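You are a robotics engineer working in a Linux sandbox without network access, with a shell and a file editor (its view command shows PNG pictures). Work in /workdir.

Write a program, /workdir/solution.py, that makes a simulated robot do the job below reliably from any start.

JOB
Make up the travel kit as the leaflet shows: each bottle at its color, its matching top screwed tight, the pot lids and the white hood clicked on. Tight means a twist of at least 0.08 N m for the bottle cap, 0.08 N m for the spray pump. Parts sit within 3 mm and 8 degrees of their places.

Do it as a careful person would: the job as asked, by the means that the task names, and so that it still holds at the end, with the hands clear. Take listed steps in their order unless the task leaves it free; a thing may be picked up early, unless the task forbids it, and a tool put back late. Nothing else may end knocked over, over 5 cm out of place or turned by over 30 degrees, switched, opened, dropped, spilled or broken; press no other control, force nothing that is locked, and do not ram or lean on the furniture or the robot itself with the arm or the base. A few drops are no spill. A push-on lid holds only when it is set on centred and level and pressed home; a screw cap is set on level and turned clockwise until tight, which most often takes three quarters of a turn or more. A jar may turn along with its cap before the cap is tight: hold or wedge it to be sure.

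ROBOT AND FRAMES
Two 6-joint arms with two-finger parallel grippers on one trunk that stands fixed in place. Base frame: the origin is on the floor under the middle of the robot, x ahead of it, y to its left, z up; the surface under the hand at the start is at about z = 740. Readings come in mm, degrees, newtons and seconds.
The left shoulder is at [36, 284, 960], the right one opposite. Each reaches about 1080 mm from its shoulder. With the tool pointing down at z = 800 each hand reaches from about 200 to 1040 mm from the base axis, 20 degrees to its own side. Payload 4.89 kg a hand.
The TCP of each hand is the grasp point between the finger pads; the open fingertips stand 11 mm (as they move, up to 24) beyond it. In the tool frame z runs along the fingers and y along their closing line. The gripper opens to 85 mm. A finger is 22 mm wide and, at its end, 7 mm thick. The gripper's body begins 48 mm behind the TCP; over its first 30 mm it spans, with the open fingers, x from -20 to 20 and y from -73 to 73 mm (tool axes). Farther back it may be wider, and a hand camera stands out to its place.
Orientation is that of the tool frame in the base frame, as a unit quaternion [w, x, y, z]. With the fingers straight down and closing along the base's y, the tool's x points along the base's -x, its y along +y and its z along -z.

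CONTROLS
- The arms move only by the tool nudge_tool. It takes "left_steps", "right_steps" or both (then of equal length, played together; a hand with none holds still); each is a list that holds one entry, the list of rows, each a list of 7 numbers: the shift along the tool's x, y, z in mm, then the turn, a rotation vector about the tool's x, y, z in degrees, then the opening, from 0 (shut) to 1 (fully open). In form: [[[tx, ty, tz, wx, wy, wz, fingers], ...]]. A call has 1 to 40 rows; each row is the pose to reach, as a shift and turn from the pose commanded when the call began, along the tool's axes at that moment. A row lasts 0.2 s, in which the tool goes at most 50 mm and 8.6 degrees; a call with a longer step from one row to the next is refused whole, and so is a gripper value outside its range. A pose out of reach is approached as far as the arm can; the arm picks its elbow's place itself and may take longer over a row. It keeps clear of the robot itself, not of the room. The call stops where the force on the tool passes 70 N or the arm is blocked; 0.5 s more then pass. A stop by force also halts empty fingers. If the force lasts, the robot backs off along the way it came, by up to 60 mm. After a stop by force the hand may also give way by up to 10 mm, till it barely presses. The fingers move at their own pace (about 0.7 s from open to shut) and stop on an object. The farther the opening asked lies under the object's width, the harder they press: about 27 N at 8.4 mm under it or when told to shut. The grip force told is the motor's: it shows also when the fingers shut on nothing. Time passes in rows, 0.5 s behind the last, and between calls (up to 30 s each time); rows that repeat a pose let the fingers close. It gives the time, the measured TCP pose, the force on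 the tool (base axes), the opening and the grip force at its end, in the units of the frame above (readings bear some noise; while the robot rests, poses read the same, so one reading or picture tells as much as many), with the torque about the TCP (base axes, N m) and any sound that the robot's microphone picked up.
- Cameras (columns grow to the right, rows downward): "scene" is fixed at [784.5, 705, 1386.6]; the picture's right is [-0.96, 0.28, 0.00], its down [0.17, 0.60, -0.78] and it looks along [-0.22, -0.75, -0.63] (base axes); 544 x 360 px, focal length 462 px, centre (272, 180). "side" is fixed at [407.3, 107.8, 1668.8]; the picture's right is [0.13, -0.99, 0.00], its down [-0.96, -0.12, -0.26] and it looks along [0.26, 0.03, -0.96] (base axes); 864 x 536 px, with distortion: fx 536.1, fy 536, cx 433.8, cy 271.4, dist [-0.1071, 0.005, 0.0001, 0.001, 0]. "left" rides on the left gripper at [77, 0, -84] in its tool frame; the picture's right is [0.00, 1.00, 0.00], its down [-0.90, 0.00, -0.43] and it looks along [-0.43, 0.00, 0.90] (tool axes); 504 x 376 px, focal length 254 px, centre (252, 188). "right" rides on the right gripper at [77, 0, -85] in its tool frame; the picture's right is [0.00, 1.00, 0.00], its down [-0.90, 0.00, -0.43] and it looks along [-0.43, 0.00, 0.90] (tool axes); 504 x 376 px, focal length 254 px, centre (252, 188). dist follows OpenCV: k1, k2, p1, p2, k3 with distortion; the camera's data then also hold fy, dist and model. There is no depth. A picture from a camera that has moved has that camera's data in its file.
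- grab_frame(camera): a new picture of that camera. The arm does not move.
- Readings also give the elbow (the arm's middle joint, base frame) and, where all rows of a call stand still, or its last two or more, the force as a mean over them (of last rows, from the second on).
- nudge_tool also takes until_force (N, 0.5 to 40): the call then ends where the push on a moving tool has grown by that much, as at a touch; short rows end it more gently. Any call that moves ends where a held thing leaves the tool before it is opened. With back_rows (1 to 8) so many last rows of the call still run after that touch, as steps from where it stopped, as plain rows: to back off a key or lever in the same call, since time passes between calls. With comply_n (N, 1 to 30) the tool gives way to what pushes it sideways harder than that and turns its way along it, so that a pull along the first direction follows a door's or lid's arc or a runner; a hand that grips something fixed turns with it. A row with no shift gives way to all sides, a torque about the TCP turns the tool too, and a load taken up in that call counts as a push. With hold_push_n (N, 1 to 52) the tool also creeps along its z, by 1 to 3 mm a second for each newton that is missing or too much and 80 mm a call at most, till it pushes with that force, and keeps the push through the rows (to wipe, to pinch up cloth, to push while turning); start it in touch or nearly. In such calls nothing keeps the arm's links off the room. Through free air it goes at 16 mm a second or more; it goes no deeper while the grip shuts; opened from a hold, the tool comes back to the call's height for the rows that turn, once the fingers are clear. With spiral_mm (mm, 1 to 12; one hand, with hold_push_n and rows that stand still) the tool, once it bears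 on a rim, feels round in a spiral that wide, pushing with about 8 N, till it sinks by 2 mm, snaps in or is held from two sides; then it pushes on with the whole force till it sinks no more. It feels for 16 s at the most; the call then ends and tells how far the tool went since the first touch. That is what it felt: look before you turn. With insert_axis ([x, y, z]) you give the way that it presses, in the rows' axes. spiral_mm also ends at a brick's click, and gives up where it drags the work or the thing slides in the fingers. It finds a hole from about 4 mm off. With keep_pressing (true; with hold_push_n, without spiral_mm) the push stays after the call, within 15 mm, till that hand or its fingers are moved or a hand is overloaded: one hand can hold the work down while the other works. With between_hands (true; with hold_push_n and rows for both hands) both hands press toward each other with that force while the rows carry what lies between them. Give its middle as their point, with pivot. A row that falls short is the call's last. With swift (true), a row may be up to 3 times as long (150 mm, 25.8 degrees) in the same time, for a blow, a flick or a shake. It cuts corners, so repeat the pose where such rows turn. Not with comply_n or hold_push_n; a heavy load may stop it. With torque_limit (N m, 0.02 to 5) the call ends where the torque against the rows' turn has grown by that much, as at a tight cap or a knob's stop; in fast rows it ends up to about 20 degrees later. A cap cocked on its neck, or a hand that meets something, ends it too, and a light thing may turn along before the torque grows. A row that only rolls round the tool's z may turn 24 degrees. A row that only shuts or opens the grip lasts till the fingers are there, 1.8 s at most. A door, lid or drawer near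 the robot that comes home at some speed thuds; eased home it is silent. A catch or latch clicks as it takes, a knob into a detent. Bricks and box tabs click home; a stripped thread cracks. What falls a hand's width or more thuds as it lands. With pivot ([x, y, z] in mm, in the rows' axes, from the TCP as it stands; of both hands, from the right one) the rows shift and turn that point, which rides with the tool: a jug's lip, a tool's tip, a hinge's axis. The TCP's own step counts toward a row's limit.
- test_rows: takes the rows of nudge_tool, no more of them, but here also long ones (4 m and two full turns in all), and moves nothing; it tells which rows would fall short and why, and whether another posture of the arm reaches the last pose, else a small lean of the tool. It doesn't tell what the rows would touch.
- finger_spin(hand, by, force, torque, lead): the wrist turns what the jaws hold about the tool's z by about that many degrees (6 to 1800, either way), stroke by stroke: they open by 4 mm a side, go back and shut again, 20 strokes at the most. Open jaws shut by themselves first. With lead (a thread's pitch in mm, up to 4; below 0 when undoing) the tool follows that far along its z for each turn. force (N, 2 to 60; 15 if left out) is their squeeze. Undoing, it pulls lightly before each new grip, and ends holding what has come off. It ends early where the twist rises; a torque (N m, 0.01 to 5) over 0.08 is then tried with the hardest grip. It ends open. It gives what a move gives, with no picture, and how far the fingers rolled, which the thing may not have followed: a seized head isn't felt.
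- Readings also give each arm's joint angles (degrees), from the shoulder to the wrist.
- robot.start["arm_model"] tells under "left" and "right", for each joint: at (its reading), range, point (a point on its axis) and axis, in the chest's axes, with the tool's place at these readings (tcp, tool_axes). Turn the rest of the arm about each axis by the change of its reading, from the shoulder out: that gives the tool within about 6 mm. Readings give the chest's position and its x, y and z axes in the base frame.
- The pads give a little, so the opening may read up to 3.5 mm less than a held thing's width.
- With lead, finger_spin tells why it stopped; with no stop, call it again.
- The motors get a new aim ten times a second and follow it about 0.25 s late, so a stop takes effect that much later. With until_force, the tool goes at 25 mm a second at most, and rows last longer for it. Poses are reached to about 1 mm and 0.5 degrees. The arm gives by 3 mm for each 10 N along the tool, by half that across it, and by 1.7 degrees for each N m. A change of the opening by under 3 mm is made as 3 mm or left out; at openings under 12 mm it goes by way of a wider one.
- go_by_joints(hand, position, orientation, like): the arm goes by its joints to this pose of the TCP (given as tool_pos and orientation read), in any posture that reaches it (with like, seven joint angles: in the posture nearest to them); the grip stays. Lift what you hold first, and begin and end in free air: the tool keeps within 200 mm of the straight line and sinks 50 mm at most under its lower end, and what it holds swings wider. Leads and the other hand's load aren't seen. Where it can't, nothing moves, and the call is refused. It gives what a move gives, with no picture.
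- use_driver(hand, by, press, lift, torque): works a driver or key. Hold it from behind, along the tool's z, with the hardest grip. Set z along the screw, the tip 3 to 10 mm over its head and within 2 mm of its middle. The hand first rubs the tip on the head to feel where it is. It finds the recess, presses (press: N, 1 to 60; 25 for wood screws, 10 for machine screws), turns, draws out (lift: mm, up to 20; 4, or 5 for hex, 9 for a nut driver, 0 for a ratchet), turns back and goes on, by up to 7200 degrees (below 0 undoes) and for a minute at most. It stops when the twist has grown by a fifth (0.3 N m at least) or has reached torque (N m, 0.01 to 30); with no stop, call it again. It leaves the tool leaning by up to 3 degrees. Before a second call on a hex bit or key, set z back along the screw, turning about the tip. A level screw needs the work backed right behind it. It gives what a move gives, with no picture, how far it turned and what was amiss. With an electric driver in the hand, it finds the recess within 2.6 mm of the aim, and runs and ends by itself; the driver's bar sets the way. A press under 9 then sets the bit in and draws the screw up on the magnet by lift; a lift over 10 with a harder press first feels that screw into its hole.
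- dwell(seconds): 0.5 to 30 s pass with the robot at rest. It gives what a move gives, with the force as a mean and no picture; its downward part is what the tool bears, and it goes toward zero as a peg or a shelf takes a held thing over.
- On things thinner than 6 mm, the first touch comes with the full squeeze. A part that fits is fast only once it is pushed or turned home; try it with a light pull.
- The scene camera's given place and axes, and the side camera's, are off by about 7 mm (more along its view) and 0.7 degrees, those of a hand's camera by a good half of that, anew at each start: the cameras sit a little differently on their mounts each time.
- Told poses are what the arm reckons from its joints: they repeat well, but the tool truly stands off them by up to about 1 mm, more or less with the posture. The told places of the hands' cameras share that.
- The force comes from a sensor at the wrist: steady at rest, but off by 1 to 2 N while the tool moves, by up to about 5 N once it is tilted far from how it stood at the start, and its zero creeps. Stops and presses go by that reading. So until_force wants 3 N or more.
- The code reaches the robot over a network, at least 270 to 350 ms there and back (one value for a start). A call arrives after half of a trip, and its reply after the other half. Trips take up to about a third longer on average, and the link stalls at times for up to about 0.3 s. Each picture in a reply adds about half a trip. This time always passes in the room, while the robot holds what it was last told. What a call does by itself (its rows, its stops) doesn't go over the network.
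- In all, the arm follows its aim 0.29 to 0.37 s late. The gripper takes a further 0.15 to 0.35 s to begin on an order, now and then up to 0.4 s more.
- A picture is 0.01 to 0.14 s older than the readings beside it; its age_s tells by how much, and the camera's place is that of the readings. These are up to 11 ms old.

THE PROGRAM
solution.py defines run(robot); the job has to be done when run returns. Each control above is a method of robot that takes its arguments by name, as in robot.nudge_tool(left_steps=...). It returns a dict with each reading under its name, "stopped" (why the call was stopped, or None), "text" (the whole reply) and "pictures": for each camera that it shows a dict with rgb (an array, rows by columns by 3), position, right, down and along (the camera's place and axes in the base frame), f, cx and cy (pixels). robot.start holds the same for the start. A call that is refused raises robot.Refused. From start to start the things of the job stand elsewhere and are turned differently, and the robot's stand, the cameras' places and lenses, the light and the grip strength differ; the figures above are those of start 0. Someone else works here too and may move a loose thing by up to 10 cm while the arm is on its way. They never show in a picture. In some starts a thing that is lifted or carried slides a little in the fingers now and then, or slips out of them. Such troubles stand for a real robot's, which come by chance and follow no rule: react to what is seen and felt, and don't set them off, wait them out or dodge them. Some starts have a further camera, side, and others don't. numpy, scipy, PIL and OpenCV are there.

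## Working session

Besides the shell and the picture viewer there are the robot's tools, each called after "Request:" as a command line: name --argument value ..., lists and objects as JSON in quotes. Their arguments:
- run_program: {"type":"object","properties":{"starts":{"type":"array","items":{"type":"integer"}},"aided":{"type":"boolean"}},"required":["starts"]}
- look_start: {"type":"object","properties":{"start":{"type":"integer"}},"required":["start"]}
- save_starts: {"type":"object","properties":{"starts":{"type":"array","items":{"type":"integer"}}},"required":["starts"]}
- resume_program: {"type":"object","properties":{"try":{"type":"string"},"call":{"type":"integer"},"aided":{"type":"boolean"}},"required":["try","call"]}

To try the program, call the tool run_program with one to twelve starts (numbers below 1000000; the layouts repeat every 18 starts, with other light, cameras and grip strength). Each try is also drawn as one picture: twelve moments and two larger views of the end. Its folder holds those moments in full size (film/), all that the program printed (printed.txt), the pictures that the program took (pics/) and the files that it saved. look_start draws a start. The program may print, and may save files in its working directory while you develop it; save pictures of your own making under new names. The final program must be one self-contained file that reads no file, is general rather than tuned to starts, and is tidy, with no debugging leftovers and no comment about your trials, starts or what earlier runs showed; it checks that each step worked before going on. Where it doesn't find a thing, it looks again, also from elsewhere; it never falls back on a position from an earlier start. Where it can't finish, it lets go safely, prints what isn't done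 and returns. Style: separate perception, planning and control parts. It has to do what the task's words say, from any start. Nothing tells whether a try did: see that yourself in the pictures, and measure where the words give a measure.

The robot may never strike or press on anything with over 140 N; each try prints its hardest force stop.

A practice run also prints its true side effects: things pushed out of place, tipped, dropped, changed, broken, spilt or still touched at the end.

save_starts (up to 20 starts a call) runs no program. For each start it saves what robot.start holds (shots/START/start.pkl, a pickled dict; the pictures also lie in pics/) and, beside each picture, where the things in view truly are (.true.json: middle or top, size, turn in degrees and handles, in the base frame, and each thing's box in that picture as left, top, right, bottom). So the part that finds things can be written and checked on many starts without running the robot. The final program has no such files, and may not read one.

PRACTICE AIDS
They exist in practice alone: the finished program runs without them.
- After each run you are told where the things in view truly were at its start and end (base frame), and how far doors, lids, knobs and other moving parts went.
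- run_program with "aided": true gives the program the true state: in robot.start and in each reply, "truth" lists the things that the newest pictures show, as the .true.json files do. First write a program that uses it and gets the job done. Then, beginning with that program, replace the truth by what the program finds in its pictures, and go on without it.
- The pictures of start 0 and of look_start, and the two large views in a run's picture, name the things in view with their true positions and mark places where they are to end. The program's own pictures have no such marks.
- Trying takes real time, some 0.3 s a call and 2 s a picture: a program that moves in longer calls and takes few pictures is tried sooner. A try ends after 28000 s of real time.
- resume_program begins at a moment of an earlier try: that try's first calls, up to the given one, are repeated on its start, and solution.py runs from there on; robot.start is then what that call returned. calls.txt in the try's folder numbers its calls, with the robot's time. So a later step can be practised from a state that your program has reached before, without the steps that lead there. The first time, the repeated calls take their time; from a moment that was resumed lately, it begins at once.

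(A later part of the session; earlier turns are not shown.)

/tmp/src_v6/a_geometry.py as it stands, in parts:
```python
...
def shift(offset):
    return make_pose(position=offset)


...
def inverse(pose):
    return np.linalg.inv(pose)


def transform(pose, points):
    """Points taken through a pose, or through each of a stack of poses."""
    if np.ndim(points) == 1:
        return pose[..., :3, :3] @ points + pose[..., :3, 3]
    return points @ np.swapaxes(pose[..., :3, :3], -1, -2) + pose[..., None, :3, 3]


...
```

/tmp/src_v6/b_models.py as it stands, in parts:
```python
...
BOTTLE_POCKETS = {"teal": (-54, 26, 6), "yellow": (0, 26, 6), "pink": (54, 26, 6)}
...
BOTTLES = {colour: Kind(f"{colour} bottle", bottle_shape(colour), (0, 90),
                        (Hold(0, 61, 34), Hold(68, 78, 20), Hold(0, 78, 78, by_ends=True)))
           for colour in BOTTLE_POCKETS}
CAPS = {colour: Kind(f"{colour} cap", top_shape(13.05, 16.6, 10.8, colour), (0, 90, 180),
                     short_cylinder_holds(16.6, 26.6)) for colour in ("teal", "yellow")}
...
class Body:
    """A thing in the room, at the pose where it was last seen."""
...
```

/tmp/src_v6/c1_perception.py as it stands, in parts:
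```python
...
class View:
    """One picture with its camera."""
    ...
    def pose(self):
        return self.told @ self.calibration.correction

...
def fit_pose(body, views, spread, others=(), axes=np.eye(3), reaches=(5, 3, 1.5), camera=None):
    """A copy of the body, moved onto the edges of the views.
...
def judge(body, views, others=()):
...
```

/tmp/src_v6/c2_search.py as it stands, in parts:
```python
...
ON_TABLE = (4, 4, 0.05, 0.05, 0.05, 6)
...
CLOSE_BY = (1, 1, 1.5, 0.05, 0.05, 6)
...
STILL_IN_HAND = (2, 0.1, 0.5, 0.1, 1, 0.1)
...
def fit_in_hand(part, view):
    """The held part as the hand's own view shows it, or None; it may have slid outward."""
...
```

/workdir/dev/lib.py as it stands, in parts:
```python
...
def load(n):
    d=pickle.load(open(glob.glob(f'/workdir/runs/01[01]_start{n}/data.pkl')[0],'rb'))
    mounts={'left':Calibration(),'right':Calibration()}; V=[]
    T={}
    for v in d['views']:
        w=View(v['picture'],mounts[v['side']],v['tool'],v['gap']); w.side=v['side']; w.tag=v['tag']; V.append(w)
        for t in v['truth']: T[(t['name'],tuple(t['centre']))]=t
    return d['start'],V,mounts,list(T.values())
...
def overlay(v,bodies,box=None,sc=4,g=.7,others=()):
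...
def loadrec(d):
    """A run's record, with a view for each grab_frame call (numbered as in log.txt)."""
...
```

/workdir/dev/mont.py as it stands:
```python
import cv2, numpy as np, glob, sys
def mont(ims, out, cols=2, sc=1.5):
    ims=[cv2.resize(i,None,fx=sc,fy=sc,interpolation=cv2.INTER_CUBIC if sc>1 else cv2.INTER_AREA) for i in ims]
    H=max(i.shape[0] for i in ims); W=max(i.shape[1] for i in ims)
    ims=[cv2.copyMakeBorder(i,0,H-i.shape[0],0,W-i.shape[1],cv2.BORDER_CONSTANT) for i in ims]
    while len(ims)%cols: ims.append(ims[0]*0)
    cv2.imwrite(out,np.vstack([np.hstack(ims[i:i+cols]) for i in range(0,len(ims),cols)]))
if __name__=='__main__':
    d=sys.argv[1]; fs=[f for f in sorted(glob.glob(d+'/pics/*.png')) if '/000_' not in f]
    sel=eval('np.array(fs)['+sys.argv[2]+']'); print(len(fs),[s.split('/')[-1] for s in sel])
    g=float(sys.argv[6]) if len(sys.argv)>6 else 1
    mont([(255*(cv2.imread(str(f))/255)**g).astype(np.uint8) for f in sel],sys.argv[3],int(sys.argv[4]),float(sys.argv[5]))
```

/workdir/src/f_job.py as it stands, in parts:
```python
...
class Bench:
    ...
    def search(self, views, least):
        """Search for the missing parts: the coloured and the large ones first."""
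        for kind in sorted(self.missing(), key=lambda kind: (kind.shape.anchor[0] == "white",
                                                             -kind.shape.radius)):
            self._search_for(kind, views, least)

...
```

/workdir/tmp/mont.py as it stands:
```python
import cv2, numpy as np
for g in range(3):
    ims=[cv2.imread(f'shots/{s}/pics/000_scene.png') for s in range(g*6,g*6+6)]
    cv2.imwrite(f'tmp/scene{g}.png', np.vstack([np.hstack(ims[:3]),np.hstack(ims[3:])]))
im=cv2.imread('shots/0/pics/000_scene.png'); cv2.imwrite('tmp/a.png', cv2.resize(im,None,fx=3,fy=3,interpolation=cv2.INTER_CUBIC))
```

```bash
cd /workdir; grep -n "cal \|cap\|feel 4\|caddy e\|track teal bottle\|track yellow bottle" runs/037_start173/log.txt | cut -c1-230 | sed -n 1,52p; grep -c " seek " runs/03[0-3]*/log.txt | grep -v ":0"; grep -B5 -A1 " seek " runs/03[0-3]*/log.txt | cut -c6-230
```

```text
3:[22 49] cal 1 e0.87 c0.99 s6.0 [ 682.4 -146.7  740.1] [-4.2  0.7 -4.6]
6:[43 104] cal 0 e0.87 c0.99 s6.0 [ 682.8 -147.2  739.3] [-4.1 -0.2 -6. ]
7:[55 126] survey 4s 6 3 teal bottle [-218.   38.   39.] t0 0.69; yellow bottle [-173. -103.   39.] t0 0.70; pink bottle [-153.  -33.   39.] t0 0.70; spray pump [198.  51.  48.] t0 0.76; funnel [-268. -115.   22.] t0 0.78; pot lid
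9:[60 153]   track teal bottle confirm e0.68 c0.86 s0.9 d [-1.1 -0.5  0. ] err [-1.3  0.2 -0.4] tilt 0
11:[63 158]   track teal bottle confirm e0.74 c0.87 s0.9 d [-0.5 -0.5  0. ] err [-1.9 -0.3 -0.4] tilt 0
13:[65 161]   track teal bottle True e0.68 c0.79 s0.7 d [-0.5 -0.2 -0. ] err [-1.1  0.2 -0.4] tilt 0
16:[67 166]   caddy e0.86 c0.99 s0.9 d [-0.5  0.3  0. ] yaw -135.03
17:[70 172]   feel 4 True above goal [ 0.3  0.2 23.9] F [ 1.3 -0.1  1.6]
20:[74 180]   track teal bottle confirm e0.68 c0.88 s0.8 d [-0.9 -0.1  0. ] err [-0.  -0.2 -0.4] tilt 0
22:[76 184]   track yellow bottle confirm e0.79 c0.92 s0.9 d [ 0.2 -1.1  0. ] err [ 0.2 -0.3 -0.4] tilt 0
24:[79 190]   track yellow bottle confirm e0.81 c0.94 s0.9 d [-0.2 -0.2  0. ] err [-0.  -0.5 -0.4] tilt 0
26:[81 193]   track yellow bottle True e0.75 c0.92 s0.7 d [-0.6  0.6 -0. ] err [-0.7 -0.4 -0.4] tilt 0
29:[83 199]   caddy e0.83 c0.97 s0.6 d [-0.3  0.  -0. ] yaw -135.10
30:[86 205]   feel 4 True above goal [-0.3 -0.2 24. ] F [ 0.5 -0.1  0.2]
33:[90 213]   track yellow bottle confirm e0.71 c0.80 s0.8 d [-0.4  0.5  0. ] err [-0.   1.3 -0.4] tilt 0
42:[101 240]   caddy e0.75 c0.96 s0.6 d [-0.2 -0.  -0. ] yaw -134.99
43:[104 246]   feel 4 True above goal [-0.3 -0.3 24.3] F [ 0.8 -0.4  1.7]
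47:[108 254] PLAN teal cap 0.1s direct cost 2.7 arm 1 w 27 open 42 lean/yaw [(0, -166), (0, 137)] tip [0.  0.  6.5]
48:[111 261]   track teal cap confirm e0.89 c0.96 s1.0 d [-0.2 -0.1  0. ] err [-1.3  0.  -0.1] tilt 0
50:[114 266]   track teal cap confirm e0.75 c0.98 s1.0 d [-0.  -0.4  0. ] err [-1.4 -0.4 -0.1] tilt 0
52:[116 270]   track teal cap True e0.71 c0.96 s0.5 d [0.6 0.2 0. ] err [-0.7 -0.3 -1.1] tilt 0
55:[118 274]   caddy e0.81 c0.96 s0.7 d [-0.1  0.4 -0. ] yaw -135.05
56:[118 274]   track teal bottle True e0.68 c0.94 s0.8 d [0.6 0.3 0. ] err [-0.   0.5 -0.4] tilt 0
57:[121 281]   feel 4 True above goal [-0.2 -0.  11.7] F [ 0.9 -1.   1. ]
58:[125 287]   track teal cap confirm e0.75 c0.89 s1.0 d [-0.8  0.   0. ] err [-0.8  0.5 -1.4] tilt 0
60:[128 292]   track teal cap confirm e0.79 c0.82 s1.0 d [-0.5 -0.   0. ] err [-1.3  0.5 -1.4] tilt 0
62:[130 297]   feel 4 True above goal [-0.  -0.1  2.2] F [ 1.  -0.2  1.1]
64:[134 361]   track teal cap confirm e0.72 c0.99 s1.0 d [ 0.3 -0.5  0. ] err [-1.3  0.8 -0.6] tilt 0
65:[134 361] PLAN yellow cap 0.1s direct cost 2.7 arm 1 w 27 open 42 lean/yaw [(0, -85), (0, 154)] tip [0.  0.  2.5]
66:[136 366]   track yellow cap confirm e0.83 c0.95 s1.0 d [-0.1  0.1  0. ] err [-0.6  0.6 -0.1] tilt 0
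68:[139 371]   track yellow cap confirm e0.83 c0.64 s1.0 d [0.3 0.5 0. ] err [-0.3  1.1 -0.1] tilt 0
70:[141 374]   track yellow cap True e0.86 c0.58 s0.5 d [-0.  -0.1  0. ] err [ 0.2  1.  -1.1] tilt 0
73:[143 380]   caddy e0.78 c0.96 s0.7 d [ 0.4 -0.1  0. ] yaw -135.26
74:[143 380]   track yellow bottle True e0.64 c0.97 s0.8 d [ 0.1 -0.8  0. ] err [-0.8  0.7 -0.4] tilt 0
75:[146 387]   feel 4 True above goal [ 0.9  0.4 12.1] F [ 0.7 -0.6  1.1]
76:[150 392]   track yellow cap confirm e0.71 c0.98 s1.0 d [-0.7  0.9  0. ] err [-1.5  0.6 -1.4] tilt 0
78:[153 398]   track yellow cap confirm e0.72 c0.93 s1.0 d [ 0.2 -0.8  0. ] err [-1.3 -0.2 -1.4] tilt 0
80:[155 402]   feel 4 True above goal [ 0.8 -0.1  2.3] F [0.8 0.  1. ]
82:[159 468]   track yellow cap confirm e0.78 c0.98 s1.0 d [-0.3 -0.   0. ] err [-0.8  0.  -0.6] tilt 0
91:[168 484]   caddy e0.76 c0.95 s0.7 d [0.3 0.4 0. ] yaw -135.35
93:[171 495]   feel 4 True above goal [ 0.2 -0.1 12. ] F [ 0.5 -0.2  1.5]
98:[180 511]   feel 4 True above goal [ 0.3 -0.   2.6] F [ 0.5 -0.1  1. ]
109:[193 592]   caddy e0.76 c0.97 s0.7 d [-0.5 -0.4  0. ] yaw -135.39
111:[196 600]   feel 4 True above goal [0.2 0.1 6.4] F [ 0.4 -0.3  2.3]
124:[217 646]   caddy e0.79 c0.97 s0.4 d [ 0.2 -0.6 -0. ] yaw -135.50
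125:[220 654]   feel 4 True above goal [ 0.3 -0.   6.2] F [ 0.2 -0.3  1.1]
135:[232 676]   caddy e0.72 c0.93 s0.4 d [0.3 0.2 0. ] yaw -135.45
136:[235 683]   feel 4 True above goal [ 0.5 -0.3  6.2] F [1.  0.3 1. ]
146:[247 704]   caddy e0.77 c0.93 s0.4 d [-0.1 -0.  -0. ] yaw -135.50
148:[250 710]   feel 4 True above goal [ 0.5 -0.1  7.2] F [ 0.6 -0.1  1.3]
161:[269 747]   caddy e0.65 c0.88 s0.3 d [-0.   0.1  0. ] yaw -135.48
163:[272 753]   feel 4 True above goal [0.1 0.3 7.1] F [0.4 0.5 2. ]
runs/030_start122/log.txt:4
runs/030_start123/log.txt:7
runs/030_start124/log.txt:4
runs/030_start126/log.txt:6
runs/030_start127/log.txt:6
runs/030_start128/log.txt:3
runs/030_start129/log.txt:2
runs/030_start130/log.txt:5
runs/030_start131/log.txt:2
runs/030_start132/log.txt:5
runs/030_start133/log.txt:6
runs/031_start125/log.txt:4
runs/031_start129/log.txt:3
runs/031_start134/log.txt:7
runs/031_start135/log.txt:3
runs/031_start136/log.txt:5
runs/031_start137/log.txt:6
runs/031_start138/log.txt:8
runs/031_start139/log.txt:4
runs/031_start140/log.txt:1
runs/031_start141/log.txt:4
runs/032_start142/log.txt:6
runs/032_start143/log.txt:3
runs/032_start144/log.txt:1
runs/032_start146/log.txt:3
runs/032_start147/log.txt:4
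runs/032_start148/log.txt:4
runs/032_start149/log.txt:3
runs/032_start150/log.txt:5
runs/032_start151/log.txt:6
runs/032_start152/log.txt:2
runs/032_start153/log.txt:4
runs/033_start146/log.txt:3
runs/033_start147/log.txt:4
runs/033_start154/log.txt:6
runs/033_start155/log.txt:7
runs/033_start156/log.txt:6
runs/033_start157/log.txt:3
runs/033_start158/log.txt:3
runs/033_start159/log.txt:4
runs/033_start160/log.txt:4
runs/033_start164/log.txt:6
runs/033_start167/log.txt:2
runs/033_start5/log.txt:1
030_start122/log.txt-[79 178]   inhand e0.72 c0.84 s0.7 (([ 0. , -0.2,  0. ]), ([-0. ,  0.2, -0. ]), 'err [-0.7 -1.1 -0.7] tilt 0', 'err [-0.8 -0.9 -0.7] tilt 0')
030_start122/log.txt-[79 178]   carried err [-0.7 -1.  -0.6] tilt 0
030_start122/log.txt-[79 178]   caddy e0.69 c0.96 s0.6 d [ 0.6 -0.1 -0. ] yaw -135.03
030_start122/log.txt-[82 184]   feel 4 True above goal [ 0.2  0.2 23.7] F [0.3 0.1 1.1]
030_start122/log.txt-[83 188]     nudge_tool ['the left tool went since the first touch: [-0.2, 1.0, -17.9]', 'stopped in row 3 (left hand): it sank and bears again, or is held from two sides; the commanded pose is now th']
030_start122/log.txt:[83 188]   seek 3.5 z 805.6
030_start122/log.txt-[86 191]   track yellow bottle confirm e0.70 c0.86 s0.8 d [0.3 1.2 0. ] err [ 0.4 -0.6 -0.6] tilt 0

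030_start122/log.txt-[95 207]   inhand e0.70 c0.79 s0.7 (([-0. ,  0.2,  0. ]), ([-0. ,  0.2,  0. ]), 'err [-0.4 -0.8 -1.5] tilt 0', 'err [-0.3 -0.9 -1.5] tilt 0')
030_start122/log.txt-[95 207]   carried err [-0.3 -0.6 -1.4] tilt 0
030_start122/log.txt-[95 207]   caddy e0.73 c0.98 s0.6 d [ 0.4  0.3 -0. ] yaw -135.07
030_start122/log.txt-[98 213]   feel 4 True above goal [-0.3 -0.1 23.7] F [0.2 0.4 0.8]
030_start122/log.txt-[99 217]     nudge_tool ['the left tool went since the first touch: [0.3, 0.5, -17.7]', 'stopped in row 3 (left hand): it sank and bears again, or is held from two sides; the commanded pose is now th']
030_start122/log.txt:[99 217]   seek 3.5 z 805.3
030_start122/log.txt-[102 220]   track pink bottle confirm e0.66 c0.88 s0.8 d [0.2 0.5 0. ] err [-0.5 -0.2 -0.6] tilt 0

030_start122/log.txt-[165 452]   carried err [ 1.6 -0.5 -1.6] tilt 0
030_start122/log.txt-[165 452]   caddy e0.72 c0.94 s0.4 d [-0.9  0.2 -0. ] yaw -135.30
030_start122/log.txt-[165 452]   track pink bottle True e0.59 c0.86 s0.7 d [ 1.  -0.2 -0. ] err [ 0.4 -0.1 -0.6] tilt 0
030_start122/log.txt-[168 463]   feel 4 True above goal [-0.3 -0.2 15.2] F [1.4 2.1 1.9]
030_start122/log.txt-[169 481]     nudge_tool ['the left tool went since the first touch: [3.2, -1.3, -0.3]']
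030_start122/log.txt:[169 481]   seek 3.5 z 837.7
030_start122/log.txt-[173 488]   track spray pump confirm e0.67 c0.89 s0.6 d [ 1.  -0.7  0. ] err [-0.6  0.2 -1.4] tilt 0

030_start122/log.txt-[266 722]   carried err [-0.9  0.6 -0.9] tilt 0
030_start122/log.txt-[266 722]   caddy e0.71 c0.88 s0.3 d [ 0.4 -0.1 -0. ] yaw -135.45
030_start122/log.txt-[266 722]   track pot True e0.74 c0.95 s0.6 d [ 0.4 -0.6  0. ] err [-0.1  0.2 -0.3] tilt 0
030_start122/log.txt-[269 728]   feel 4 True above goal [ 0.3 -0.3 11.8] F [0.7 0.4 0.8]
030_start122/log.txt-[270 736]     nudge_tool ['the left tool went since the first touch: [-2.7, -1.7, -3.0]', 'stopped in row 3 (left hand): it sank and bears again, or is held from two sides; the commanded pose is now th']
030_start122/log.txt:[270 736]   seek 3.5 z 803.5
030_start122/log.txt-[274 741]   track pot lid confirm e0.92 c0.99 s1.0 d [-2.1 -1.2  0. ] err [-1.1  1.1 -0.6] tilt 0

030_start123/log.txt-[84 212]   inhand e0.68 c0.84 s0.7 (([-0.6, -0.3, -0. ]), ([-0. ,  0.3, -0.1]), 'err [ 0.3  0.8 -0.6] tilt 0', 'err [ 1.   1.  -0.6] tilt 0')
030_start123/log.txt-[84 212]   carried err [ 0.3  0.6 -0.4] tilt 0
030_start123/log.txt-[84 212]   caddy e0.76 c0.98 s0.6 d [ 0.6  0.4 -0. ] yaw -135.10
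030_start123/log.txt-[87 218]   feel 4 True above goal [ 0.  -0.7 23.9] F [0.2 0.1 0.9]
030_start123/log.txt-[88 224]     nudge_tool ['the right tool went since the first touch: [-1.6, -0.3, -17.9]', 'stopped in row 3 (right hand): it sank and bears again, or is held from two sides; the commanded pose is now t']
030_start123/log.txt:[88 224]   seek 3.5 z 805.2
030_start123/log.txt-[91 227]   track yellow bottle confirm e0.65 c0.80 s0.8 d [-1.5 -0.6  0. ] err [ 0.5  0.7 -0.6] tilt 0

030_start123/log.txt-[102 251]   inhand e0.66 c0.78 s0.7 (([-1.2,  0. , -0. ]), ([0. , 0.1, 0. ]), 'err [-0.3 -0.2 -0.6] tilt 0', 'err [ 0.5  0.7 -0.6] tilt 0')
030_start123/log.txt-[102 251]   carried err [-0.5 -0.4 -0.3] tilt 0
030_start123/log.txt-[102 251]   caddy e0.75 c0.94 s0.3 d [-1.  -0.1 -0. ] yaw -135.16
030_start123/log.txt-[105 257]   feel 4 True above goal [-0.3 -0.  24. ] F [-0.4 -0.2  0.8]
030_start123/log.txt-[106 262]     nudge_tool ['the right tool went since the first touch: [-0.4, 0.3, -17.9]', 'stopped in row 3 (right hand): it sank and bears again, or is held from two sides; the commanded pose is now t']
030_start123/log.txt:[106 262]   seek 3.5 z 805.8
030_start123/log.txt-[109 265]   track pink bottle confirm e0.63 c0.83 s0.8 d [-0.3  0.9  0. ] err [ 0.4  0.1 -0.6] tilt 0

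030_start123/log.txt-[119 285]   carried err [ 0.  -0.2 -1.1] tilt 0
030_start123/log.txt-[119 285]   caddy e0.81 c0.98 s0.7 d [ 0.2  0.  -0. ] yaw -135.07
030_start123/log.txt-[119 285]   track teal bottle True e0.72 c0.94 s0.8 d [-0.4 -0.1 -0. ] err [ 1.2  0.4 -0.6] tilt 0
030_start123/log.txt-[122 292]   feel 4 True above goal [-0.   0.5 16.2] F [-0.1  0.2  0.4]
030_start123/log.txt-[123 309]     nudge_tool ['the right tool went since the first touch: [-0.9, -0.9, -4.4]']
030_start123/log.txt:[123 309]   seek 3.5 z 847.3
030_start123/log.txt-[127 316]   track teal cap confirm e0.69 c0.97 s1.0 d [0.2 0.7 0. ] err [ 0.3  0.1 -1.6] tilt 0

030_start123/log.txt-[147 412]   carried err [ 0.1 -0.1 -1. ] tilt 0
030_start123/log.txt-[147 412]   caddy e0.80 c0.98 s0.7 d [ 0.1 -0.2 -0. ] yaw -135.18
030_start123/log.txt-[147 412]   track yellow bottle True e0.71 c0.98 s0.8 d [ 1.5  0.1 -0. ] err [ 0.3  0.6 -0.6] tilt 0
030_start123/log.txt-[150 418]   feel 4 True above goal [ 0.1 -0.  14.8] F [0.  0.5 0. ]
030_start123/log.txt-[151 436]     nudge_tool ['the right tool went since the first touch: [1.1, 0.1, -1.0]']
030_start123/log.txt:[151 436]   seek 3.5 z 843.1
030_start123/log.txt-[155 444]   track yellow cap confirm e0.71 c0.98 s1.0 d [0.5 1.1 0. ] err [-0.2 -0.3 -1.6] tilt 0

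030_start123/log.txt-[173 535]   carried err [-0.7 -0.5 -1.4] tilt 0
030_start123/log.txt-[173 535]   caddy e0.00 c0.00 s0.0 d [0. 0. 0.] yaw -135.18
030_start123/log.txt-[173 535]   track pink bottle True e0.63 c0.82 s0.7 d [ 0.5 -1.   0. ] err [ 0.2 -0.1 -0.6] tilt 0
030_start123/log.txt-[176 546]   feel 4 True above goal [-0.2 -0.3 15.5] F [-2.2 -0.3 -0.7]
030_start123/log.txt-[177 564]     nudge_tool ['the right tool went since the first touch: [-2.2, -0.5, -0.2]']
030_start123/log.txt:[177 564]   seek 3.5 z 839.5
030_start123/log.txt-[181 572]   track spray pump confirm e0.65 c0.90 s0.6 d [-0.6  0.1  0. ] err [ 0.6  0.1 -1.3] tilt 0

030_start123/log.txt-[241 752]   inhand e0.69 c0.98 s0.6 (([-0. ,  0.4, -0. ]), ([ 0. , -0.3,  0. ]), 'err [-0.4  0.  -0.9] tilt 0', 'err [-0.1  0.3 -0.9] tilt 0')
030_start123/log.txt-[241 752]   carried err [ 0.  -0.1 -1.4] tilt 0
030_start123/log.txt-[241 752]   caddy e0.79 c0.95 s0.4 d [ 0.2  0.1 -0. ] yaw -135.39
030_start123/log.txt-[244 759]   feel 4 True above goal [ 0.   0.2 14.9] F [-1.2 -0.8  0.8]
030_start123/log.txt-[245 762]     nudge_tool ['the right tool went since the first touch: [0.2, -0.1, -8.6]', 'stopped in row 3 (right hand): it sank and bears again, or is held from two sides; the commanded pose is now t']
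030_start123/log.txt:[245 762]   seek 3.5 z 792.1
030_start123/log.txt-[248 765]   track pot confirm e0.79 c0.96 s0.7 d [0.1 1.1 0. ] err [-0.4  0.6 -0.3] tilt 0

030_start123/log.txt-[259 789]   inhand e0.78 c0.99 s0.6 (([ 0.4,  0.3, -0. ]), ([ 0. , -0.4,  0. ]), 'err [-0.4 -0.3  0.3] tilt 0', 'err [-0.5  0.2  0.3] tilt 0')
030_start123/log.txt-[259 789]   carried err [-0.1 -0.4 -0.1] tilt 0
030_start123/log.txt-[259 789]   caddy e0.77 c0.91 s0.4 d [ 0.8 -0.4 -0. ] yaw -135.20
030_start123/log.txt-[262 795]   feel 4 True above goal [-0.2  0.  14.6] F [-1.  -0.6  0.2]
030_start123/log.txt-[263 803]     nudge_tool ['the right tool went since the first touch: [-0.7, -3.6, 0.2]', 'stopped in row 3 (right hand): it sank and bears again, or is held from two sides; the commanded pose is now t']
030_start123/log.txt:[263 803]   seek 3.5 z 793.7
030_start123/log.txt-[266 806]   track pot confirm e0.80 c0.96 s0.7 d [-1.2 -1.7  0. ] err [ 0.2  1.4 -0.3] tilt 0

030_start124/log.txt-[64 158]   inhand e0.73 c0.73 s0.7 (([ 0.3, -0. ,  0. ]), ([ 0.1,  0.2, -0. ]), 'err [ 0.2 -0.3 -0.1] tilt 0', 'err [ 0.4 -0.1 -0.1] tilt 0')
030_start124/log.txt-[64 158]   carried err [ 0.3 -0.1  0.2] tilt 0
030_start124/log.txt-[64 158]   caddy e0.75 c0.96 s0.3 d [ 0.1  0.1 -0. ] yaw -134.96
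030_start124/log.txt-[67 164]   feel 4 True above goal [ 0.1 -0.1 24.3] F [-0.5 -0.3  1.8]
030_start124/log.txt-[68 170]     nudge_tool ['the left tool went since the first touch: [-0.8, -1.0, -17.7]', 'stopped in row 3 (left hand): it sank and bears again, or is held from two sides; the commanded pose is now th']
030_start124/log.txt:[68 170]   seek 3.5 z 805.8
030_start124/log.txt-[71 173]   track teal bottle confirm e0.68 c0.84 s0.8 d [-0.6 -0.5  0. ] err [0.9 0.6 0.1] tilt 0

030_start124/log.txt-[95 216]   inhand e0.72 c0.79 s0.7 (([-0.3, -0.1,  0.5]), ([ 0. ,  0.5, -0. ]), 'err [-0.1 -0.8  0.1] tilt 0', 'err [-0.3 -0.9 -0.4] tilt 0')
< truncated lines 194-1410 >
....7 -0.9  0. ] err [-0.6  1.2 -1.3] tilt 0

033_start158/log.txt-[79 176]   inhand e0.68 c0.81 s0.7 (([0.1, 0.1, 0.3]), ([0. , 0.8, 0. ]), 'err [-0.9 -0.5 -0.2] tilt 0', 'err [-0.8 -0.5 -0.4] tilt 0')
033_start158/log.txt-[79 176]   carried err [-1.  -0.4 -0.3] tilt 0
033_start158/log.txt-[79 176]   caddy e0.66 c0.94 s0.6 d [ 0.5  0.2 -0. ] yaw -134.93
033_start158/log.txt-[82 182]   feel 4 True above goal [-0.1  0.4 23.8] F [ 0.  -0.3  1.8]
033_start158/log.txt-[83 187]     nudge_tool ['the left tool went since the first touch: [-0.5, -1.3, -17.8]', 'stopped in row 3 (left hand): it sank and bears again, or is held from two sides; the commanded pose is now th']
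033_start158/log.txt:[83 187]   seek 3.5 z 805.3
033_start158/log.txt-[86 190]   track yellow bottle confirm e0.65 c0.84 s0.8 d [ 0.1 -0.2  0. ] err [ 0.3  0.4 -0.4] tilt 0

033_start158/log.txt-[95 205]   inhand e0.68 c0.79 s0.7 (([-0.1, -0.1,  3.2]), ([ 0. , -0.4, -0. ]), 'err [-0.6 -0.9  2.4] tilt 1', 'err [-0.7 -0.9 -0.8] tilt 1')
033_start158/log.txt-[95 205]   carried err [-0.8 -0.9 -1. ] tilt 1
033_start158/log.txt-[95 205]   caddy e0.70 c0.96 s0.6 d [-0.7 -0.6  0. ] yaw -134.90
033_start158/log.txt-[98 210]   feel 4 True above goal [ 0.4 -0.1 23.2] F [-0.7  0.2  1.1]
033_start158/log.txt-[99 215]     nudge_tool ['the left tool went since the first touch: [-0.7, 0.4, -17.9]', 'stopped in row 3 (left hand): it sank and bears again, or is held from two sides; the commanded pose is now th']
033_start158/log.txt:[99 215]   seek 3.5 z 808.3
033_start158/log.txt-[102 218]   track pink bottle confirm e0.64 c0.86 s0.8 d [0.1 1.1 0. ] err [ 0.5  0.8 -0.4] tilt 0

033_start158/log.txt-[164 442]   carried err [ 1.5 -0.3 -0.9] tilt 0
033_start158/log.txt-[164 442]   caddy e0.69 c0.94 s0.4 d [ 0.1  0.1 -0. ] yaw -135.33
033_start158/log.txt-[164 442]   track pink bottle True e0.51 c0.85 s0.7 d [ 0.9 -0.8 -0. ] err [ 0.9 -0.4 -0.4] tilt 0
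033_start158/log.txt-[167 453]   feel 4 True above goal [ 0.6 -0.3 15.2] F [-1.2 -1.  -0.1]
033_start158/log.txt-[168 471]     nudge_tool ['the left tool went since the first touch: [1.3, -0.5, -0.4]']
033_start158/log.txt:[168 471]   seek 3.5 z 838.6
033_start158/log.txt-[172 478]   track spray pump confirm e0.62 c0.90 s0.6 d [0.1 0.  0. ] err [-0.  -0.4 -1.2] tilt 0

033_start159/log.txt-[79 177]   inhand e0.61 c0.85 s0.7 (([-0.2,  0.1, -0. ]), ([-0. ,  0.8,  0. ]), 'err [-0.   0.5  0.1] tilt 0', 'err [-0.1  0.3  0.1] tilt 0')
033_start159/log.txt-[79 177]   carried err [-0.   0.6  0.2] tilt 0
033_start159/log.txt-[79 177]   caddy e0.62 c0.94 s0.6 d [ 0.4 -0.1  0. ] yaw -135.06
033_start159/log.txt-[82 183]   feel 4 True above goal [ 0.3  0.2 24. ] F [-0.6 -0.1  0.9]
033_start159/log.txt-[83 188]     nudge_tool ['the left tool went since the first touch: [-1.5, -0.8, -17.8]', 'stopped in row 3 (left hand): it sank and bears again, or is held from two sides; the commanded pose is now th']
033_start159/log.txt:[83 188]   seek 3.5 z 806.1
033_start159/log.txt-[86 191]   track yellow bottle confirm e0.61 c0.84 s0.8 d [-0.5 -0.3  0. ] err [ 1.4  0.8 -0.1] tilt 0

033_start159/log.txt-[95 206]   inhand e0.63 c0.82 s0.7 (([0.4, 0. , 0. ]), ([0. , 0.5, 0. ]), 'err [-0.2 -0.3  0. ] tilt 0', 'err [ 0.1 -0.   0. ] tilt 0')
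033_start159/log.txt-[95 206]   carried err [-0.1 -0.1  0.2] tilt 0
033_start159/log.txt-[95 206]   caddy e0.69 c0.94 s0.6 d [-0.4 -0.8  0. ] yaw -135.04
033_start159/log.txt-[98 212]   feel 4 True above goal [ 0.   0.  23.9] F [-0.9  0.4  0.9]
033_start159/log.txt-[99 216]     nudge_tool ['the left tool went since the first touch: [-1.1, -0.3, -17.7]', 'stopped in row 3 (left hand): it sank and bears again, or is held from two sides; the commanded pose is now th']
033_start159/log.txt:[99 216]   seek 3.5 z 806.5
033_start159/log.txt-[102 219]   track pink bottle confirm e0.54 c0.87 s0.8 d [-0.7  0.2  0. ] err [ 0.5  0.3 -0.1] tilt 0

033_start159/log.txt-[138 346]   carried err [ 0.8  0.7 -0.7] tilt 0
033_start159/log.txt-[138 346]   caddy e0.74 c0.98 s0.7 d [ 0.7  0.4 -0. ] yaw -135.31
033_start159/log.txt-[138 346]   track yellow bottle True e0.63 c0.98 s0.8 d [ 0.3  0.  -0. ] err [ 0.4  0.2 -0.1] tilt 0
033_start159/log.txt-[141 351]   feel 4 True above goal [ 0.7 -0.  15.1] F [-0.6  0.5 -0.3]
033_start159/log.txt-[142 369]     nudge_tool ['the left tool went since the first touch: [-1.6, -0.1, -0.7]']
033_start159/log.txt:[142 369]   seek 3.5 z 848.2
033_start159/log.txt-[146 374]   track yellow cap confirm e0.60 c0.99 s1.0 d [-0.1  0.1  0. ] err [ 0.3  0.3 -1.1] tilt 0

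033_start159/log.txt-[265 716]   carried err [ 0.4  1.2 -0. ] tilt 0
033_start159/log.txt-[265 716]   caddy e0.63 c0.88 s0.4 d [ 0.1 -0.2 -0. ] yaw -135.47
033_start159/log.txt-[265 716]   track pot True e0.68 c0.96 s0.6 d [ 0.6 -0.7  0. ] err [0.8 0.3 0.2] tilt 0
033_start159/log.txt-[268 722]   feel 4 True above goal [ 0.6 -0.2 11.8] F [-0.3  0.   0. ]
033_start159/log.txt-[269 733]     nudge_tool ['the left tool went since the first touch: [-3.5, -0.2, -3.3]', 'stopped in row 3 (left hand): it sank and bears again, or is held from two sides; the commanded pose is now th']
033_start159/log.txt:[269 733]   seek 3.5 z 804.0
033_start159/log.txt-[273 738]   track pot lid confirm e0.83 c0.99 s1.0 d [-2.3  0.2  0. ] err [ 0.5  0.5 -0.1] tilt 0

033_start160/log.txt-[99 235]   inhand e0.66 c0.85 s0.7 (([-0.5,  0.2, -0. ]), ([-0. ,  0.1,  0. ]), 'err [ 0.1 -0.3 -0.4] tilt 0', 'err [ 0.4  0.2 -0.4] tilt 0')
033_start160/log.txt-[99 235]   carried err [ 0.  -0.5 -0.1] tilt 0
033_start160/log.txt-[99 235]   caddy e0.71 c0.96 s0.3 d [ 0.3 -0.4 -0. ] yaw -135.21
033_start160/log.txt-[102 241]   feel 4 True above goal [ 0.6  0.4 24. ] F [ 0.1 -0.7  1.4]
033_start160/log.txt-[103 247]     nudge_tool ['the left tool went since the first touch: [-1.3, -0.2, -17.8]', 'stopped in row 3 (left hand): it sank and bears again, or is held from two sides; the commanded pose is now th']
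033_start160/log.txt:[103 247]   seek 3.5 z 806.7
033_start160/log.txt-[106 250]   track pink bottle confirm e0.67 c0.84 s0.8 d [-1.1  0.2  0. ] err [0.8 0.3 0.2] tilt 0

033_start160/log.txt-[117 275]   carried err [-0.1 -0.1 -0.2] tilt 0
033_start160/log.txt-[117 275]   caddy e0.85 c0.97 s0.7 d [-1.4  0.7 -0. ] yaw -135.10
033_start160/log.txt-[117 275]   track teal bottle True e0.67 c0.94 s0.8 d [ 0.3 -0.2 -0. ] err [0.7 0.4 0.2] tilt 0
033_start160/log.txt-[120 281]   feel 4 True above goal [ 0.4 -0.5 14.8] F [-0.2 -0.3  0.1]
033_start160/log.txt-[121 299]     nudge_tool ['the left tool went since the first touch: [0.3, -1.4, -0.5]']
033_start160/log.txt:[121 299]   seek 3.5 z 848.1
033_start160/log.txt-[125 305]   track teal cap confirm e0.73 c0.99 s1.0 d [ 0.3 -0.5  0. ] err [ 0.  -0.1 -0.8] tilt 0

033_start160/log.txt-[143 395]   carried err [-0.6  0.4 -0.3] tilt 0
033_start160/log.txt-[143 395]   caddy e0.81 c0.97 s0.7 d [ 0.9  0.3 -0. ] yaw -135.27
033_start160/log.txt-[143 395]   track yellow bottle True e0.71 c0.98 s0.8 d [ 1.1 -0.2 -0. ] err [0.6 0.7 0.2] tilt 0
033_start160/log.txt-[146 401]   feel 4 True above goal [-0.1 -0.9 15. ] F [-0.1 -0.5 -0.1]
033_start160/log.txt-[147 419]     nudge_tool ['the left tool went since the first touch: [-1.3, -0.4, -0.4]']
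033_start160/log.txt:[147 419]   seek 3.5 z 848.9
033_start160/log.txt-[151 425]   track yellow cap confirm e0.63 c0.99 s1.0 d [-1.1 -0.   0. ] err [ 0.5  0.7 -0.8] tilt 0

033_start160/log.txt-[296 825]   inhand e0.75 c0.98 s0.6 (([ 0.4,  0. , -0. ]), ([-0. ,  0.5,  0. ]), 'err [ 0.3 -0.1  1. ] tilt 1', 'err [0.3 0.2 1. ] tilt 1')
033_start160/log.txt-[296 825]   carried err [ 0.2 -0.4  0.6] tilt 1
033_start160/log.txt-[296 825]   caddy e0.77 c0.88 s0.5 d [ 0.1  0.1 -0. ] yaw -135.41
033_start160/log.txt-[299 831]   feel 4 True above goal [ 0.4 -0.4 20.1] F [ 0.1 -0.1  0.3]
033_start160/log.txt-[300 839]     nudge_tool ['the left tool went since the first touch: [-3.5, 0.4, -0.3]', 'stopped in row 3 (left hand): it sank and bears again, or is held from two sides; the commanded pose is now th']
033_start160/log.txt:[300 839]   seek 3.5 z 807.0
033_start160/log.txt-[303 842]   track funnel confirm e0.80 c0.98 s0.8 d [-2.2  0.   0. ] err [0.4 0.8 0.2] tilt 0

033_start164/log.txt-[65 158]   inhand e0.64 c0.69 s0.7 (([-0.1, -0.1, -0. ]), ([ 0. ,  0.2, -0. ]), 'err [ 1.5  0.8 -0.7] tilt 0', 'err [ 1.7  0.8 -0.7] tilt 0')
033_start164/log.txt-[65 158]   carried err [ 1.4  0.7 -0.7] tilt 0
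033_start164/log.txt-[65 158]   caddy e0.79 c0.97 s0.7 d [-0.1 -0.1 -0. ] yaw -135.01
033_start164/log.txt-[68 164]   feel 4 True above goal [ 0.1  0.1 23.9] F [0.3 0.2 0.8]
033_start164/log.txt-[69 168]     nudge_tool ['the left tool went since the first touch: [-0.8, 0.2, -17.7]', 'stopped in row 3 (left hand): it sank and bears again, or is held from two sides; the commanded pose is now th']
033_start164/log.txt:[69 168]   seek 3.5 z 805.6
033_start164/log.txt-[72 172]   track teal bottle confirm e0.62 c0.70 s0.8 d [-0.8  0.2  0. ] err [ 0.7  0.9 -0.5] tilt 0

033_start164/log.txt-[81 192]   inhand e0.64 c0.79 s0.7 (([-0.2,  0. , -0. ]), ([ 0. ,  0.3, -0. ]), 'err [ 1.7  0.9 -1.1] tilt 0', 'err [ 1.9  1.1 -1.1] tilt 0')
033_start164/log.txt-[81 192]   carried err [ 1.7  0.8 -1. ] tilt 0
033_start164/log.txt-[81 192]   caddy e0.70 c0.96 s0.6 d [-0.  -0.2 -0. ] yaw -135.13
033_start164/log.txt-[84 198]   feel 4 True above goal [-0.2 -0.2 23.7] F [0.3 0.3 0.2]
033_start164/log.txt-[85 216]     nudge_tool ['the left tool went since the first touch: [-1.8, 1.2, 0.0]']
033_start164/log.txt:[85 216]   seek 3.5 z 805.4
033_start164/log.txt-[88 220]   track yellow bottle confirm e0.62 c0.79 s0.8 d [-1.4  1.1  0. ] err [ 0.8  0.4 -0.5] tilt 0

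033_start164/log.txt-[99 245]   inhand e0.65 c0.79 s0.7 (([-0.8, -0.2, -0. ]), ([-0.1,  0.4, -0. ]), 'err [ 0.5  0.9 -0.1] tilt 0', 'err [ 1.2  1.3 -0.1] tilt 0')
033_start164/log.txt-[99 245]   carried err [ 0.5  0.8 -0. ] tilt 0
033_start164/log.txt-[99 245]   caddy e0.73 c0.95 s0.3 d [-0.5  0.2 -0. ] yaw -135.17
033_start164/log.txt-[102 251]   feel 4 True above goal [ 0.2  0.1 24.1] F [0.  0.5 1.3]
033_start164/log.txt-[103 256]     nudge_tool ['the left tool went since the first touch: [0.2, 0.6, -17.8]', 'stopped in row 3 (left hand): it sank and bears again, or is held from two sides; the commanded pose is now th']
033_start164/log.txt:[103 256]   seek 3.5 z 805.9
033_start164/log.txt-[106 259]   track pink bottle confirm e0.62 c0.83 s0.8 d [0.6 0.6 0. ] err [ 0.9  0.  -0.5] tilt 0

033_start164/log.txt-[165 483]   carried err [ 1.  -0.3 -0.4] tilt 0
033_start164/log.txt-[165 483]   caddy e0.73 c0.87 s0.2 d [-0.5  0.3  0. ] yaw -135.30
033_start164/log.txt-[165 483]   track pink bottle True e0.62 c0.90 s0.8 d [-0.  -1.8 -0. ] err [ 0.7  0.1 -0.5] tilt 0
033_start164/log.txt-[168 494]   feel 4 True above goal [ 0.4 -0.3 15.9] F [1.1 0.1 0.3]
033_start164/log.txt-[169 511]     nudge_tool ['the left tool went since the first touch: [-2.7, -0.2, 0.0]']
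033_start164/log.txt:[169 511]   seek 3.5 z 837.3
033_start164/log.txt-[173 519]   track spray pump confirm e0.60 c0.90 s0.6 d [-1.1  0.5  0. ] err [ 0.6  0.6 -1.3] tilt 0

033_start164/log.txt-[247 719]   carried err [ 0.1  0.  -0.8] tilt 0
033_start164/log.txt-[247 719]   caddy e0.76 c0.89 s0.4 d [-0.2 -0.1 -0. ] yaw -135.40
033_start164/log.txt-[247 719]   track pot True e0.74 c0.87 s0.6 d [ 0.6 -0.5  0. ] err [ 0.9  0.1 -0.2] tilt 0
033_start164/log.txt-[250 724]   feel 4 True above goal [ 0.4 -0.3 11.6] F [ 0.8 -0.5  0.5]
033_start164/log.txt-[251 733]     nudge_tool ['the left tool went since the first touch: [-3.9, -1.0, 0.6]', 'stopped in row 3 (left hand): it sank and bears again, or is held from two sides; the commanded pose is now th']
033_start164/log.txt:[251 733]   seek 3.5 z 804.4
033_start164/log.txt-[255 738]   track pot lid confirm e0.87 c0.98 s1.0 d [-2.2 -0.5  0. ] err [ 0.6  0.6 -0.5] tilt 0

033_start164/log.txt-[271 773]   carried err [-0.5  0.2 -1. ] tilt 0
033_start164/log.txt-[271 773]   caddy e0.61 c0.88 s0.3 d [-0.1 -0.1  0. ] yaw -135.15
033_start164/log.txt-[271 773]   track pot True e0.72 c0.87 s0.6 d [ 1.2 -0.8  0. ] err [ 1.4  0.  -0.2] tilt 0
033_start164/log.txt-[274 778]   feel 4 True above goal [-0.   0.1 12.2] F [ 0.8 -0.2  1.3]
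033_start164/log.txt-[275 787]     nudge_tool ['the left tool went since the first touch: [-2.9, -1.5, -3.6]', 'stopped in row 3 (left hand): it sank and bears again, or is held from two sides; the commanded pose is now th']
033_start164/log.txt:[275 787]   seek 3.5 z 803.4
033_start164/log.txt-[279 792]   track pot lid confirm e0.86 c0.99 s1.0 d [-2.7 -0.7  0. ] err [-0.4  1.3 -0.5] tilt 0

033_start167/log.txt-[224 645]   inhand e0.73 c0.95 s0.6 (([-0.6, -0.4, -0.1]), ([-0. , -0.4,  0. ]), 'err [-0.6  0.2 -1.3] tilt 0', 'err [-0.6 -0.5 -1.3] tilt 0')
033_start167/log.txt-[224 645]   carried err [-0.7  0.  -1.4] tilt 0
033_start167/log.txt-[224 645]   caddy e0.74 c0.92 s0.4 d [-0.2 -0.  -0. ] yaw -135.45
033_start167/log.txt-[227 651]   feel 4 True above goal [ 0.1  0.4 14.5] F [-0.5  0.9 -0.8]
033_start167/log.txt-[228 660]     nudge_tool ['the left tool went since the first touch: [1.5, 2.3, -0.3]', 'stopped in row 3 (left hand): it sank and bears again, or is held from two sides; the commanded pose is now th']
033_start167/log.txt:[228 660]   seek 3.5 z 793.1
033_start167/log.txt-[231 663]   track pot confirm e0.77 c0.94 s0.7 d [1.  1.9 0. ] err [-1.5  0.5 -0.3] tilt 0

033_start167/log.txt-[240 680]   carried err [-1.2  1.  -0.9] tilt 0
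033_start167/log.txt-[240 680]   caddy e0.82 c0.92 s0.4 d [ 0.6  0.6 -0. ] yaw -135.46
033_start167/log.txt-[240 680]   track pot True e0.73 c0.93 s0.6 d [ 0.2 -0.8  0. ] err [-0.7 -1.1 -0.3] tilt 0
033_start167/log.txt-[243 686]   feel 4 True above goal [ 0.3  0.2 10.5] F [ 0.   0.4 -0.5]
033_start167/log.txt-[244 695]     nudge_tool ['the left tool went since the first touch: [-3.6, 0.8, -0.5]', 'stopped in row 3 (left hand): it sank and bears again, or is held from two sides; the commanded pose is now th']
033_start167/log.txt:[244 695]   seek 3.5 z 803.7
033_start167/log.txt-[248 700]   track pot lid confirm e0.87 c0.99 s1.0 d [-2.8  0.5  0. ] err [-1.6  0.5 -0.6] tilt 0

033_start5/log.txt-[284 749]   inhand e0.74 c0.97 s0.6 (([ 0.1,  0. , -0. ]), ([-0. ,  0.3,  0. ]), 'err [-0.3  0.4  0.3] tilt 0', 'err [-0.2  0.5  0.3] tilt 0')
033_start5/log.txt-[284 749]   carried err [-0.3  0.  -0.3] tilt 0
033_start5/log.txt-[284 749]   caddy e0.79 c0.95 s0.5 d [ 0.4  0.1 -0. ] yaw -135.38
033_start5/log.txt-[287 754]   feel 4 True above goal [ 0.9  0.  20.1] F [ 0.4  2.3 -1. ]
033_start5/log.txt-[288 762]     nudge_tool ['the left tool went since the first touch: [-3.7, 0.6, -0.7]', 'stopped in row 3 (left hand): it sank and bears again, or is held from two sides; the commanded pose is now th']
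033_start5/log.txt:[288 762]   seek 3.5 z 805.6
033_start5/log.txt-[291 766]   track funnel confirm e0.80 c0.98 s0.8 d [-2.   0.1  0. ] err [-0.7  0.9 -0.5] tilt 0
```

```bash
cd /workdir; cat > tmp/tops.py <<'E'
import glob,re,numpy as np
np.set_printoptions(suppress=True,precision=1)
vec=lambda s:np.array([float(x) for x in re.findall(r'-?\d+\.?\d*',s)])
rows=[]
for f in sorted(glob.glob('/workdir/runs/03[0-37]_*/log.txt')):
    L=open(f).read().split('\n'); name=None
    for i,l in enumerate(L):
        if ' PLAN ' in l: name=l.split('PLAN ')[1].split(' 0')[0] if 'direct' in l else None; plan=l
        if ' carried ' in l and name and re.search('cap|pump',name):
            B=L[i:i+12]
            try:
                e=vec(re.search(r'err \[(.*?)\]',l)[1]); b=vec(re.search(r'err \[(.*?)\]',next(x for x in B if 'bottle True' in x))[1])
                h=vec(re.search(r'goal \[(.*?)\]',next(x for x in B if 'feel 4' in x))[1])[2]-6
                j=next(k for k,x in enumerate(B) if 'confirm' in x)
                s=[vec(re.search(r'touch: \[(.*?)\]',x)[1]) for x in B[:j] if 'first touch' in x]
                z=vec(re.search(r'err \[(.*?)\]',B[j])[1])[2]
            except Exception as x: continue
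            rows.append((name[-4:],np.hypot(*(e-b)[:2]),e[2]-b[2],h,h+sum(q[2] for q in s) if s else np.nan,z-b[2],f[14:26]))
for k in (' cap','pump'):
    R=[r for r in rows if r[0]==k]; A=np.array([r[1:6] for r in R])
    print(k,len(R),'aim err pct',np.percentile(A[:,0],[50,90,100]),'true first-touch height hist',np.histogram(A[:,2]-A[:,1],np.arange(2,15))[0])
    print('  seen first-touch hist',np.histogram(A[:,2],np.arange(2,15))[0],' z err',np.percentile(A[:,1],[0,5,50,95,100]))
    print('  after seek (aim err, first, final, true final):',[(round(r[1],1),round(r[3],1),round(r[4],1),round(r[4]-r[2],1)) for r in R if r[4]==r[4]].__repr__().replace('np.float64',''))
E
python3 tmp/tops.py | sed 's/(\([0-9.-]*\))/\1/g' | cut -c1-1500
```

```text
 cap 92 aim err pct [0.8 1.4 2.2] true first-touch height hist [ 0  0  0 14 45  4  3 20  6  0  0  0]
  seen first-touch hist [ 0  0  0 40 23  1  4 23  1  0  0  0]  z err [-2.  -1.1 -0.4  0.2  0.6]
  after seek (aim err, first, final, true final): [(1.3, 10.2, 5.8, 6.3), (0.7, 8.8, 7.8, 8.2), (0.9, 9.3, 8.6, 9.6), (1.5, 9.7, 9.3, 9.4), (0.7, 9.3, 8.2, 8.6), (1.2, 9.3, 7.6, 7.5), (1.0, 9.2, 8.0, 8.2), (0.4, 9.0, 8.3, 8.3), (0.8, 8.3, 7.1, 8.4), (0.4, 9.5, 8.6, 8.2), (0.8, 9.6, 8.6, 8.6), (1.2, 8.7, 7.6, 8.4), (2.2, 9.4, 7.9, 7.4), (1.3, 9.5, 7.6, 8.1), (1.4, 9.0, 8.4, 9.7), (0.7, 9.3, 8.6, 9.6), (1.5, 7.8, 6.3, 7.4), (1.3, 9.3, 7.7, 8.3), (1.1, 9.3, 7.4, 7.9), (0.6, 9.1, 8.6, 8.8), (0.9, 9.2, 8.1, 8.4), (0.4, 9.2, 8.2, 8.6), (0.6, 9.0, 7.7, 8.3), (1.2, 9.5, 7.4, 6.8), (1.0, 9.0, 8.2, 8.2), (1.1, 9.1, 9.0, 10.1), (0.6, 9.1, 8.4, 9.0), (0.9, 8.8, 8.3, 8.7), (1.2, 9.0, 8.6, 9.1)]
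pump 46 aim err pct [0.8 2.  3.3] true first-touch height hist [ 0  0  0  2 20  2  0 12  8  1  1  0]
  seen first-touch hist [ 0  0  1  6 14  3  1 16  4  1  0  0]  z err [-2.1 -1.7 -0.5  1.   1.1]
  after seek (aim err, first, final, true final): [(1.3, 9.2, 8.9, 9.9), (1.0, 9.5, 9.3, 10.1), (2.3, 9.4, 8.6, 9.1), (1.4, 9.4, 9.6, 9.6), (0.8, 8.8, 8.5, 10.6), (0.6, 9.3, 8.4, 8.7), (1.2, 9.3, 8.8, 9.2), (0.8, 9.4, 9.0, 9.9), (1.0, 9.8, 9.2, 10.2), (0.5, 10.0, 9.9, 9.7), (0.8, 9.4, 8.7, 8.8), (2.6, 9.7, 4.3, 5.2), (0.4, 10.6, 10.3, 9.2), (2.2, 10.2, 5.3, 5.0), (3.3, 10.6, 5.7, 6.6), (0.5, 9.8, 9.0, 9.3), (0.7, 9.3, 8.9, 9.5), (2.9, 11.1, 10.5, 11.4), (1.0, 9.7, 9.3, 9.0), (1.5, 9.5, 8.6, 9.5), (0.6, 9.2, 8.8, 9.3), (0.5, 9.9, 9.9, 9.8)]
```

```bash
cd /workdir; export OMP_NUM_THREADS=1; cat > tmp/s173.py <<'E'
exec(open('/workdir/dev/lib.py').read())
import json
st,rec,V,caddy=loadrec('037_start173')
v0=next(v for v in V.values() if v.side=='right'); mount=inverse(v0.tool)@v0.told; cal=v0.calibration
def pv(n,gap):
    j=json.load(open(f'/workdir/runs/034_start173/pics/{n}_right.json')); j['rgb']=cv2.imread(f'/workdir/runs/034_start173/pics/{n}_right.png')[...,::-1]
    v=View(j,cal); v.tool=v.told@inverse(mount); v.gap=gap; return v
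a,b,c,d=pv('136',42),pv('139',42),pv('141',26),pv('144',26)
K=CAPS['teal']; cap=Body(K.shape,shift((481,-110,caddy.pose[2,3])),K)
for v in (a,b,c):
    f=fit_pose(cap,[v],CLOSE_BY); print(f.centre,'tool',v.tool[:3,3],'in tool',transform(inverse(v.tool),f.centre),judge(f,[v]))
f=fit_pose(cap,[c],ON_TABLE); s=fit_pose(f,[c],STILL_IN_HAND,axes=c.tool[:3,:3]); print('appearance',transform(inverse(c.tool),s.centre),s.tilt)
p=Body(K.shape,d.tool@inverse(c.tool)@s.pose,K); g=fit_in_hand(p,d); print('carried',transform(inverse(d.tool),g.centre),g.tilt,judge(g,[d]),judge(p,[d]),'tool',d.tool[:3,3],d.tool[:3,0])
B=BOTTLES['teal']; bo=fit_pose(Body(B.shape,caddy.pose@shift(BOTTLE_POCKETS['teal']),B),[d],ON_TABLE,[caddy,g]); print('bottle',bo.centre,judge(bo,[d],[caddy,g]))
cv2.imwrite('/workdir/tmp/o.png',np.hstack([overlay(c,[s],(s.centre,25,400)),overlay(d,[p],(p.centre,25,400)),overlay(d,[g],(p.centre,25,400)),overlay(d,[bo],(bo.centre+Z*20,45,400),others=[caddy,g])]))
E
python3 tmp/s173.py | sed 's/np.float64//g'
```

```text
[ 479.85 -109.97  748.29] tool [ 479.09 -110.38  824.88] in tool [ 0.57  0.69 76.6 ] Verdict(edges=(0.9237885707539119), colour=(0.9821667161332556), seen=(1.0), evidence=(27.136995031369764))
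[ 479.69 -109.65  748.62] tool [ 479.2  -110.11  769.4 ] in tool [ 0.56  0.38 20.78] Verdict(edges=(0.9018124160554571), colour=(0.9906614180654287), seen=(1.0), evidence=(29.24605805093923))
[ 479.31 -109.88  748.33] tool [ 479.2  -110.11  769.5 ] in tool [ 0.24  0.06 21.17] Verdict(edges=(0.8593952036509513), colour=(0.9917470416524908), seen=(0.5547169811320755), evidence=(14.976218987337969))
appearance [-0.16  0.   21.73] 0.5784140760344598
carried [-2.71  0.   21.67] 1.4082149469989238 Verdict(edges=(0.7072170211538142), colour=(0.994535519125683), seen=(0.5358490566037736), evidence=(10.144963400768324)) Verdict(edges=(0.10446867763806329), colour=(0.897194548704467), seen=(0.5547169811320755), evidence=(-7.218620877440938)) tool [ 738.2  -127.11  916.5 ] [-0.87  0.49 -0.  ]
bottle [ 738.6  -126.68  784.26] Verdict(edges=(0.6110790005415861), colour=(0.9439905156259951), seen=(0.7887323943661972), evidence=(37.235464968223795))
```

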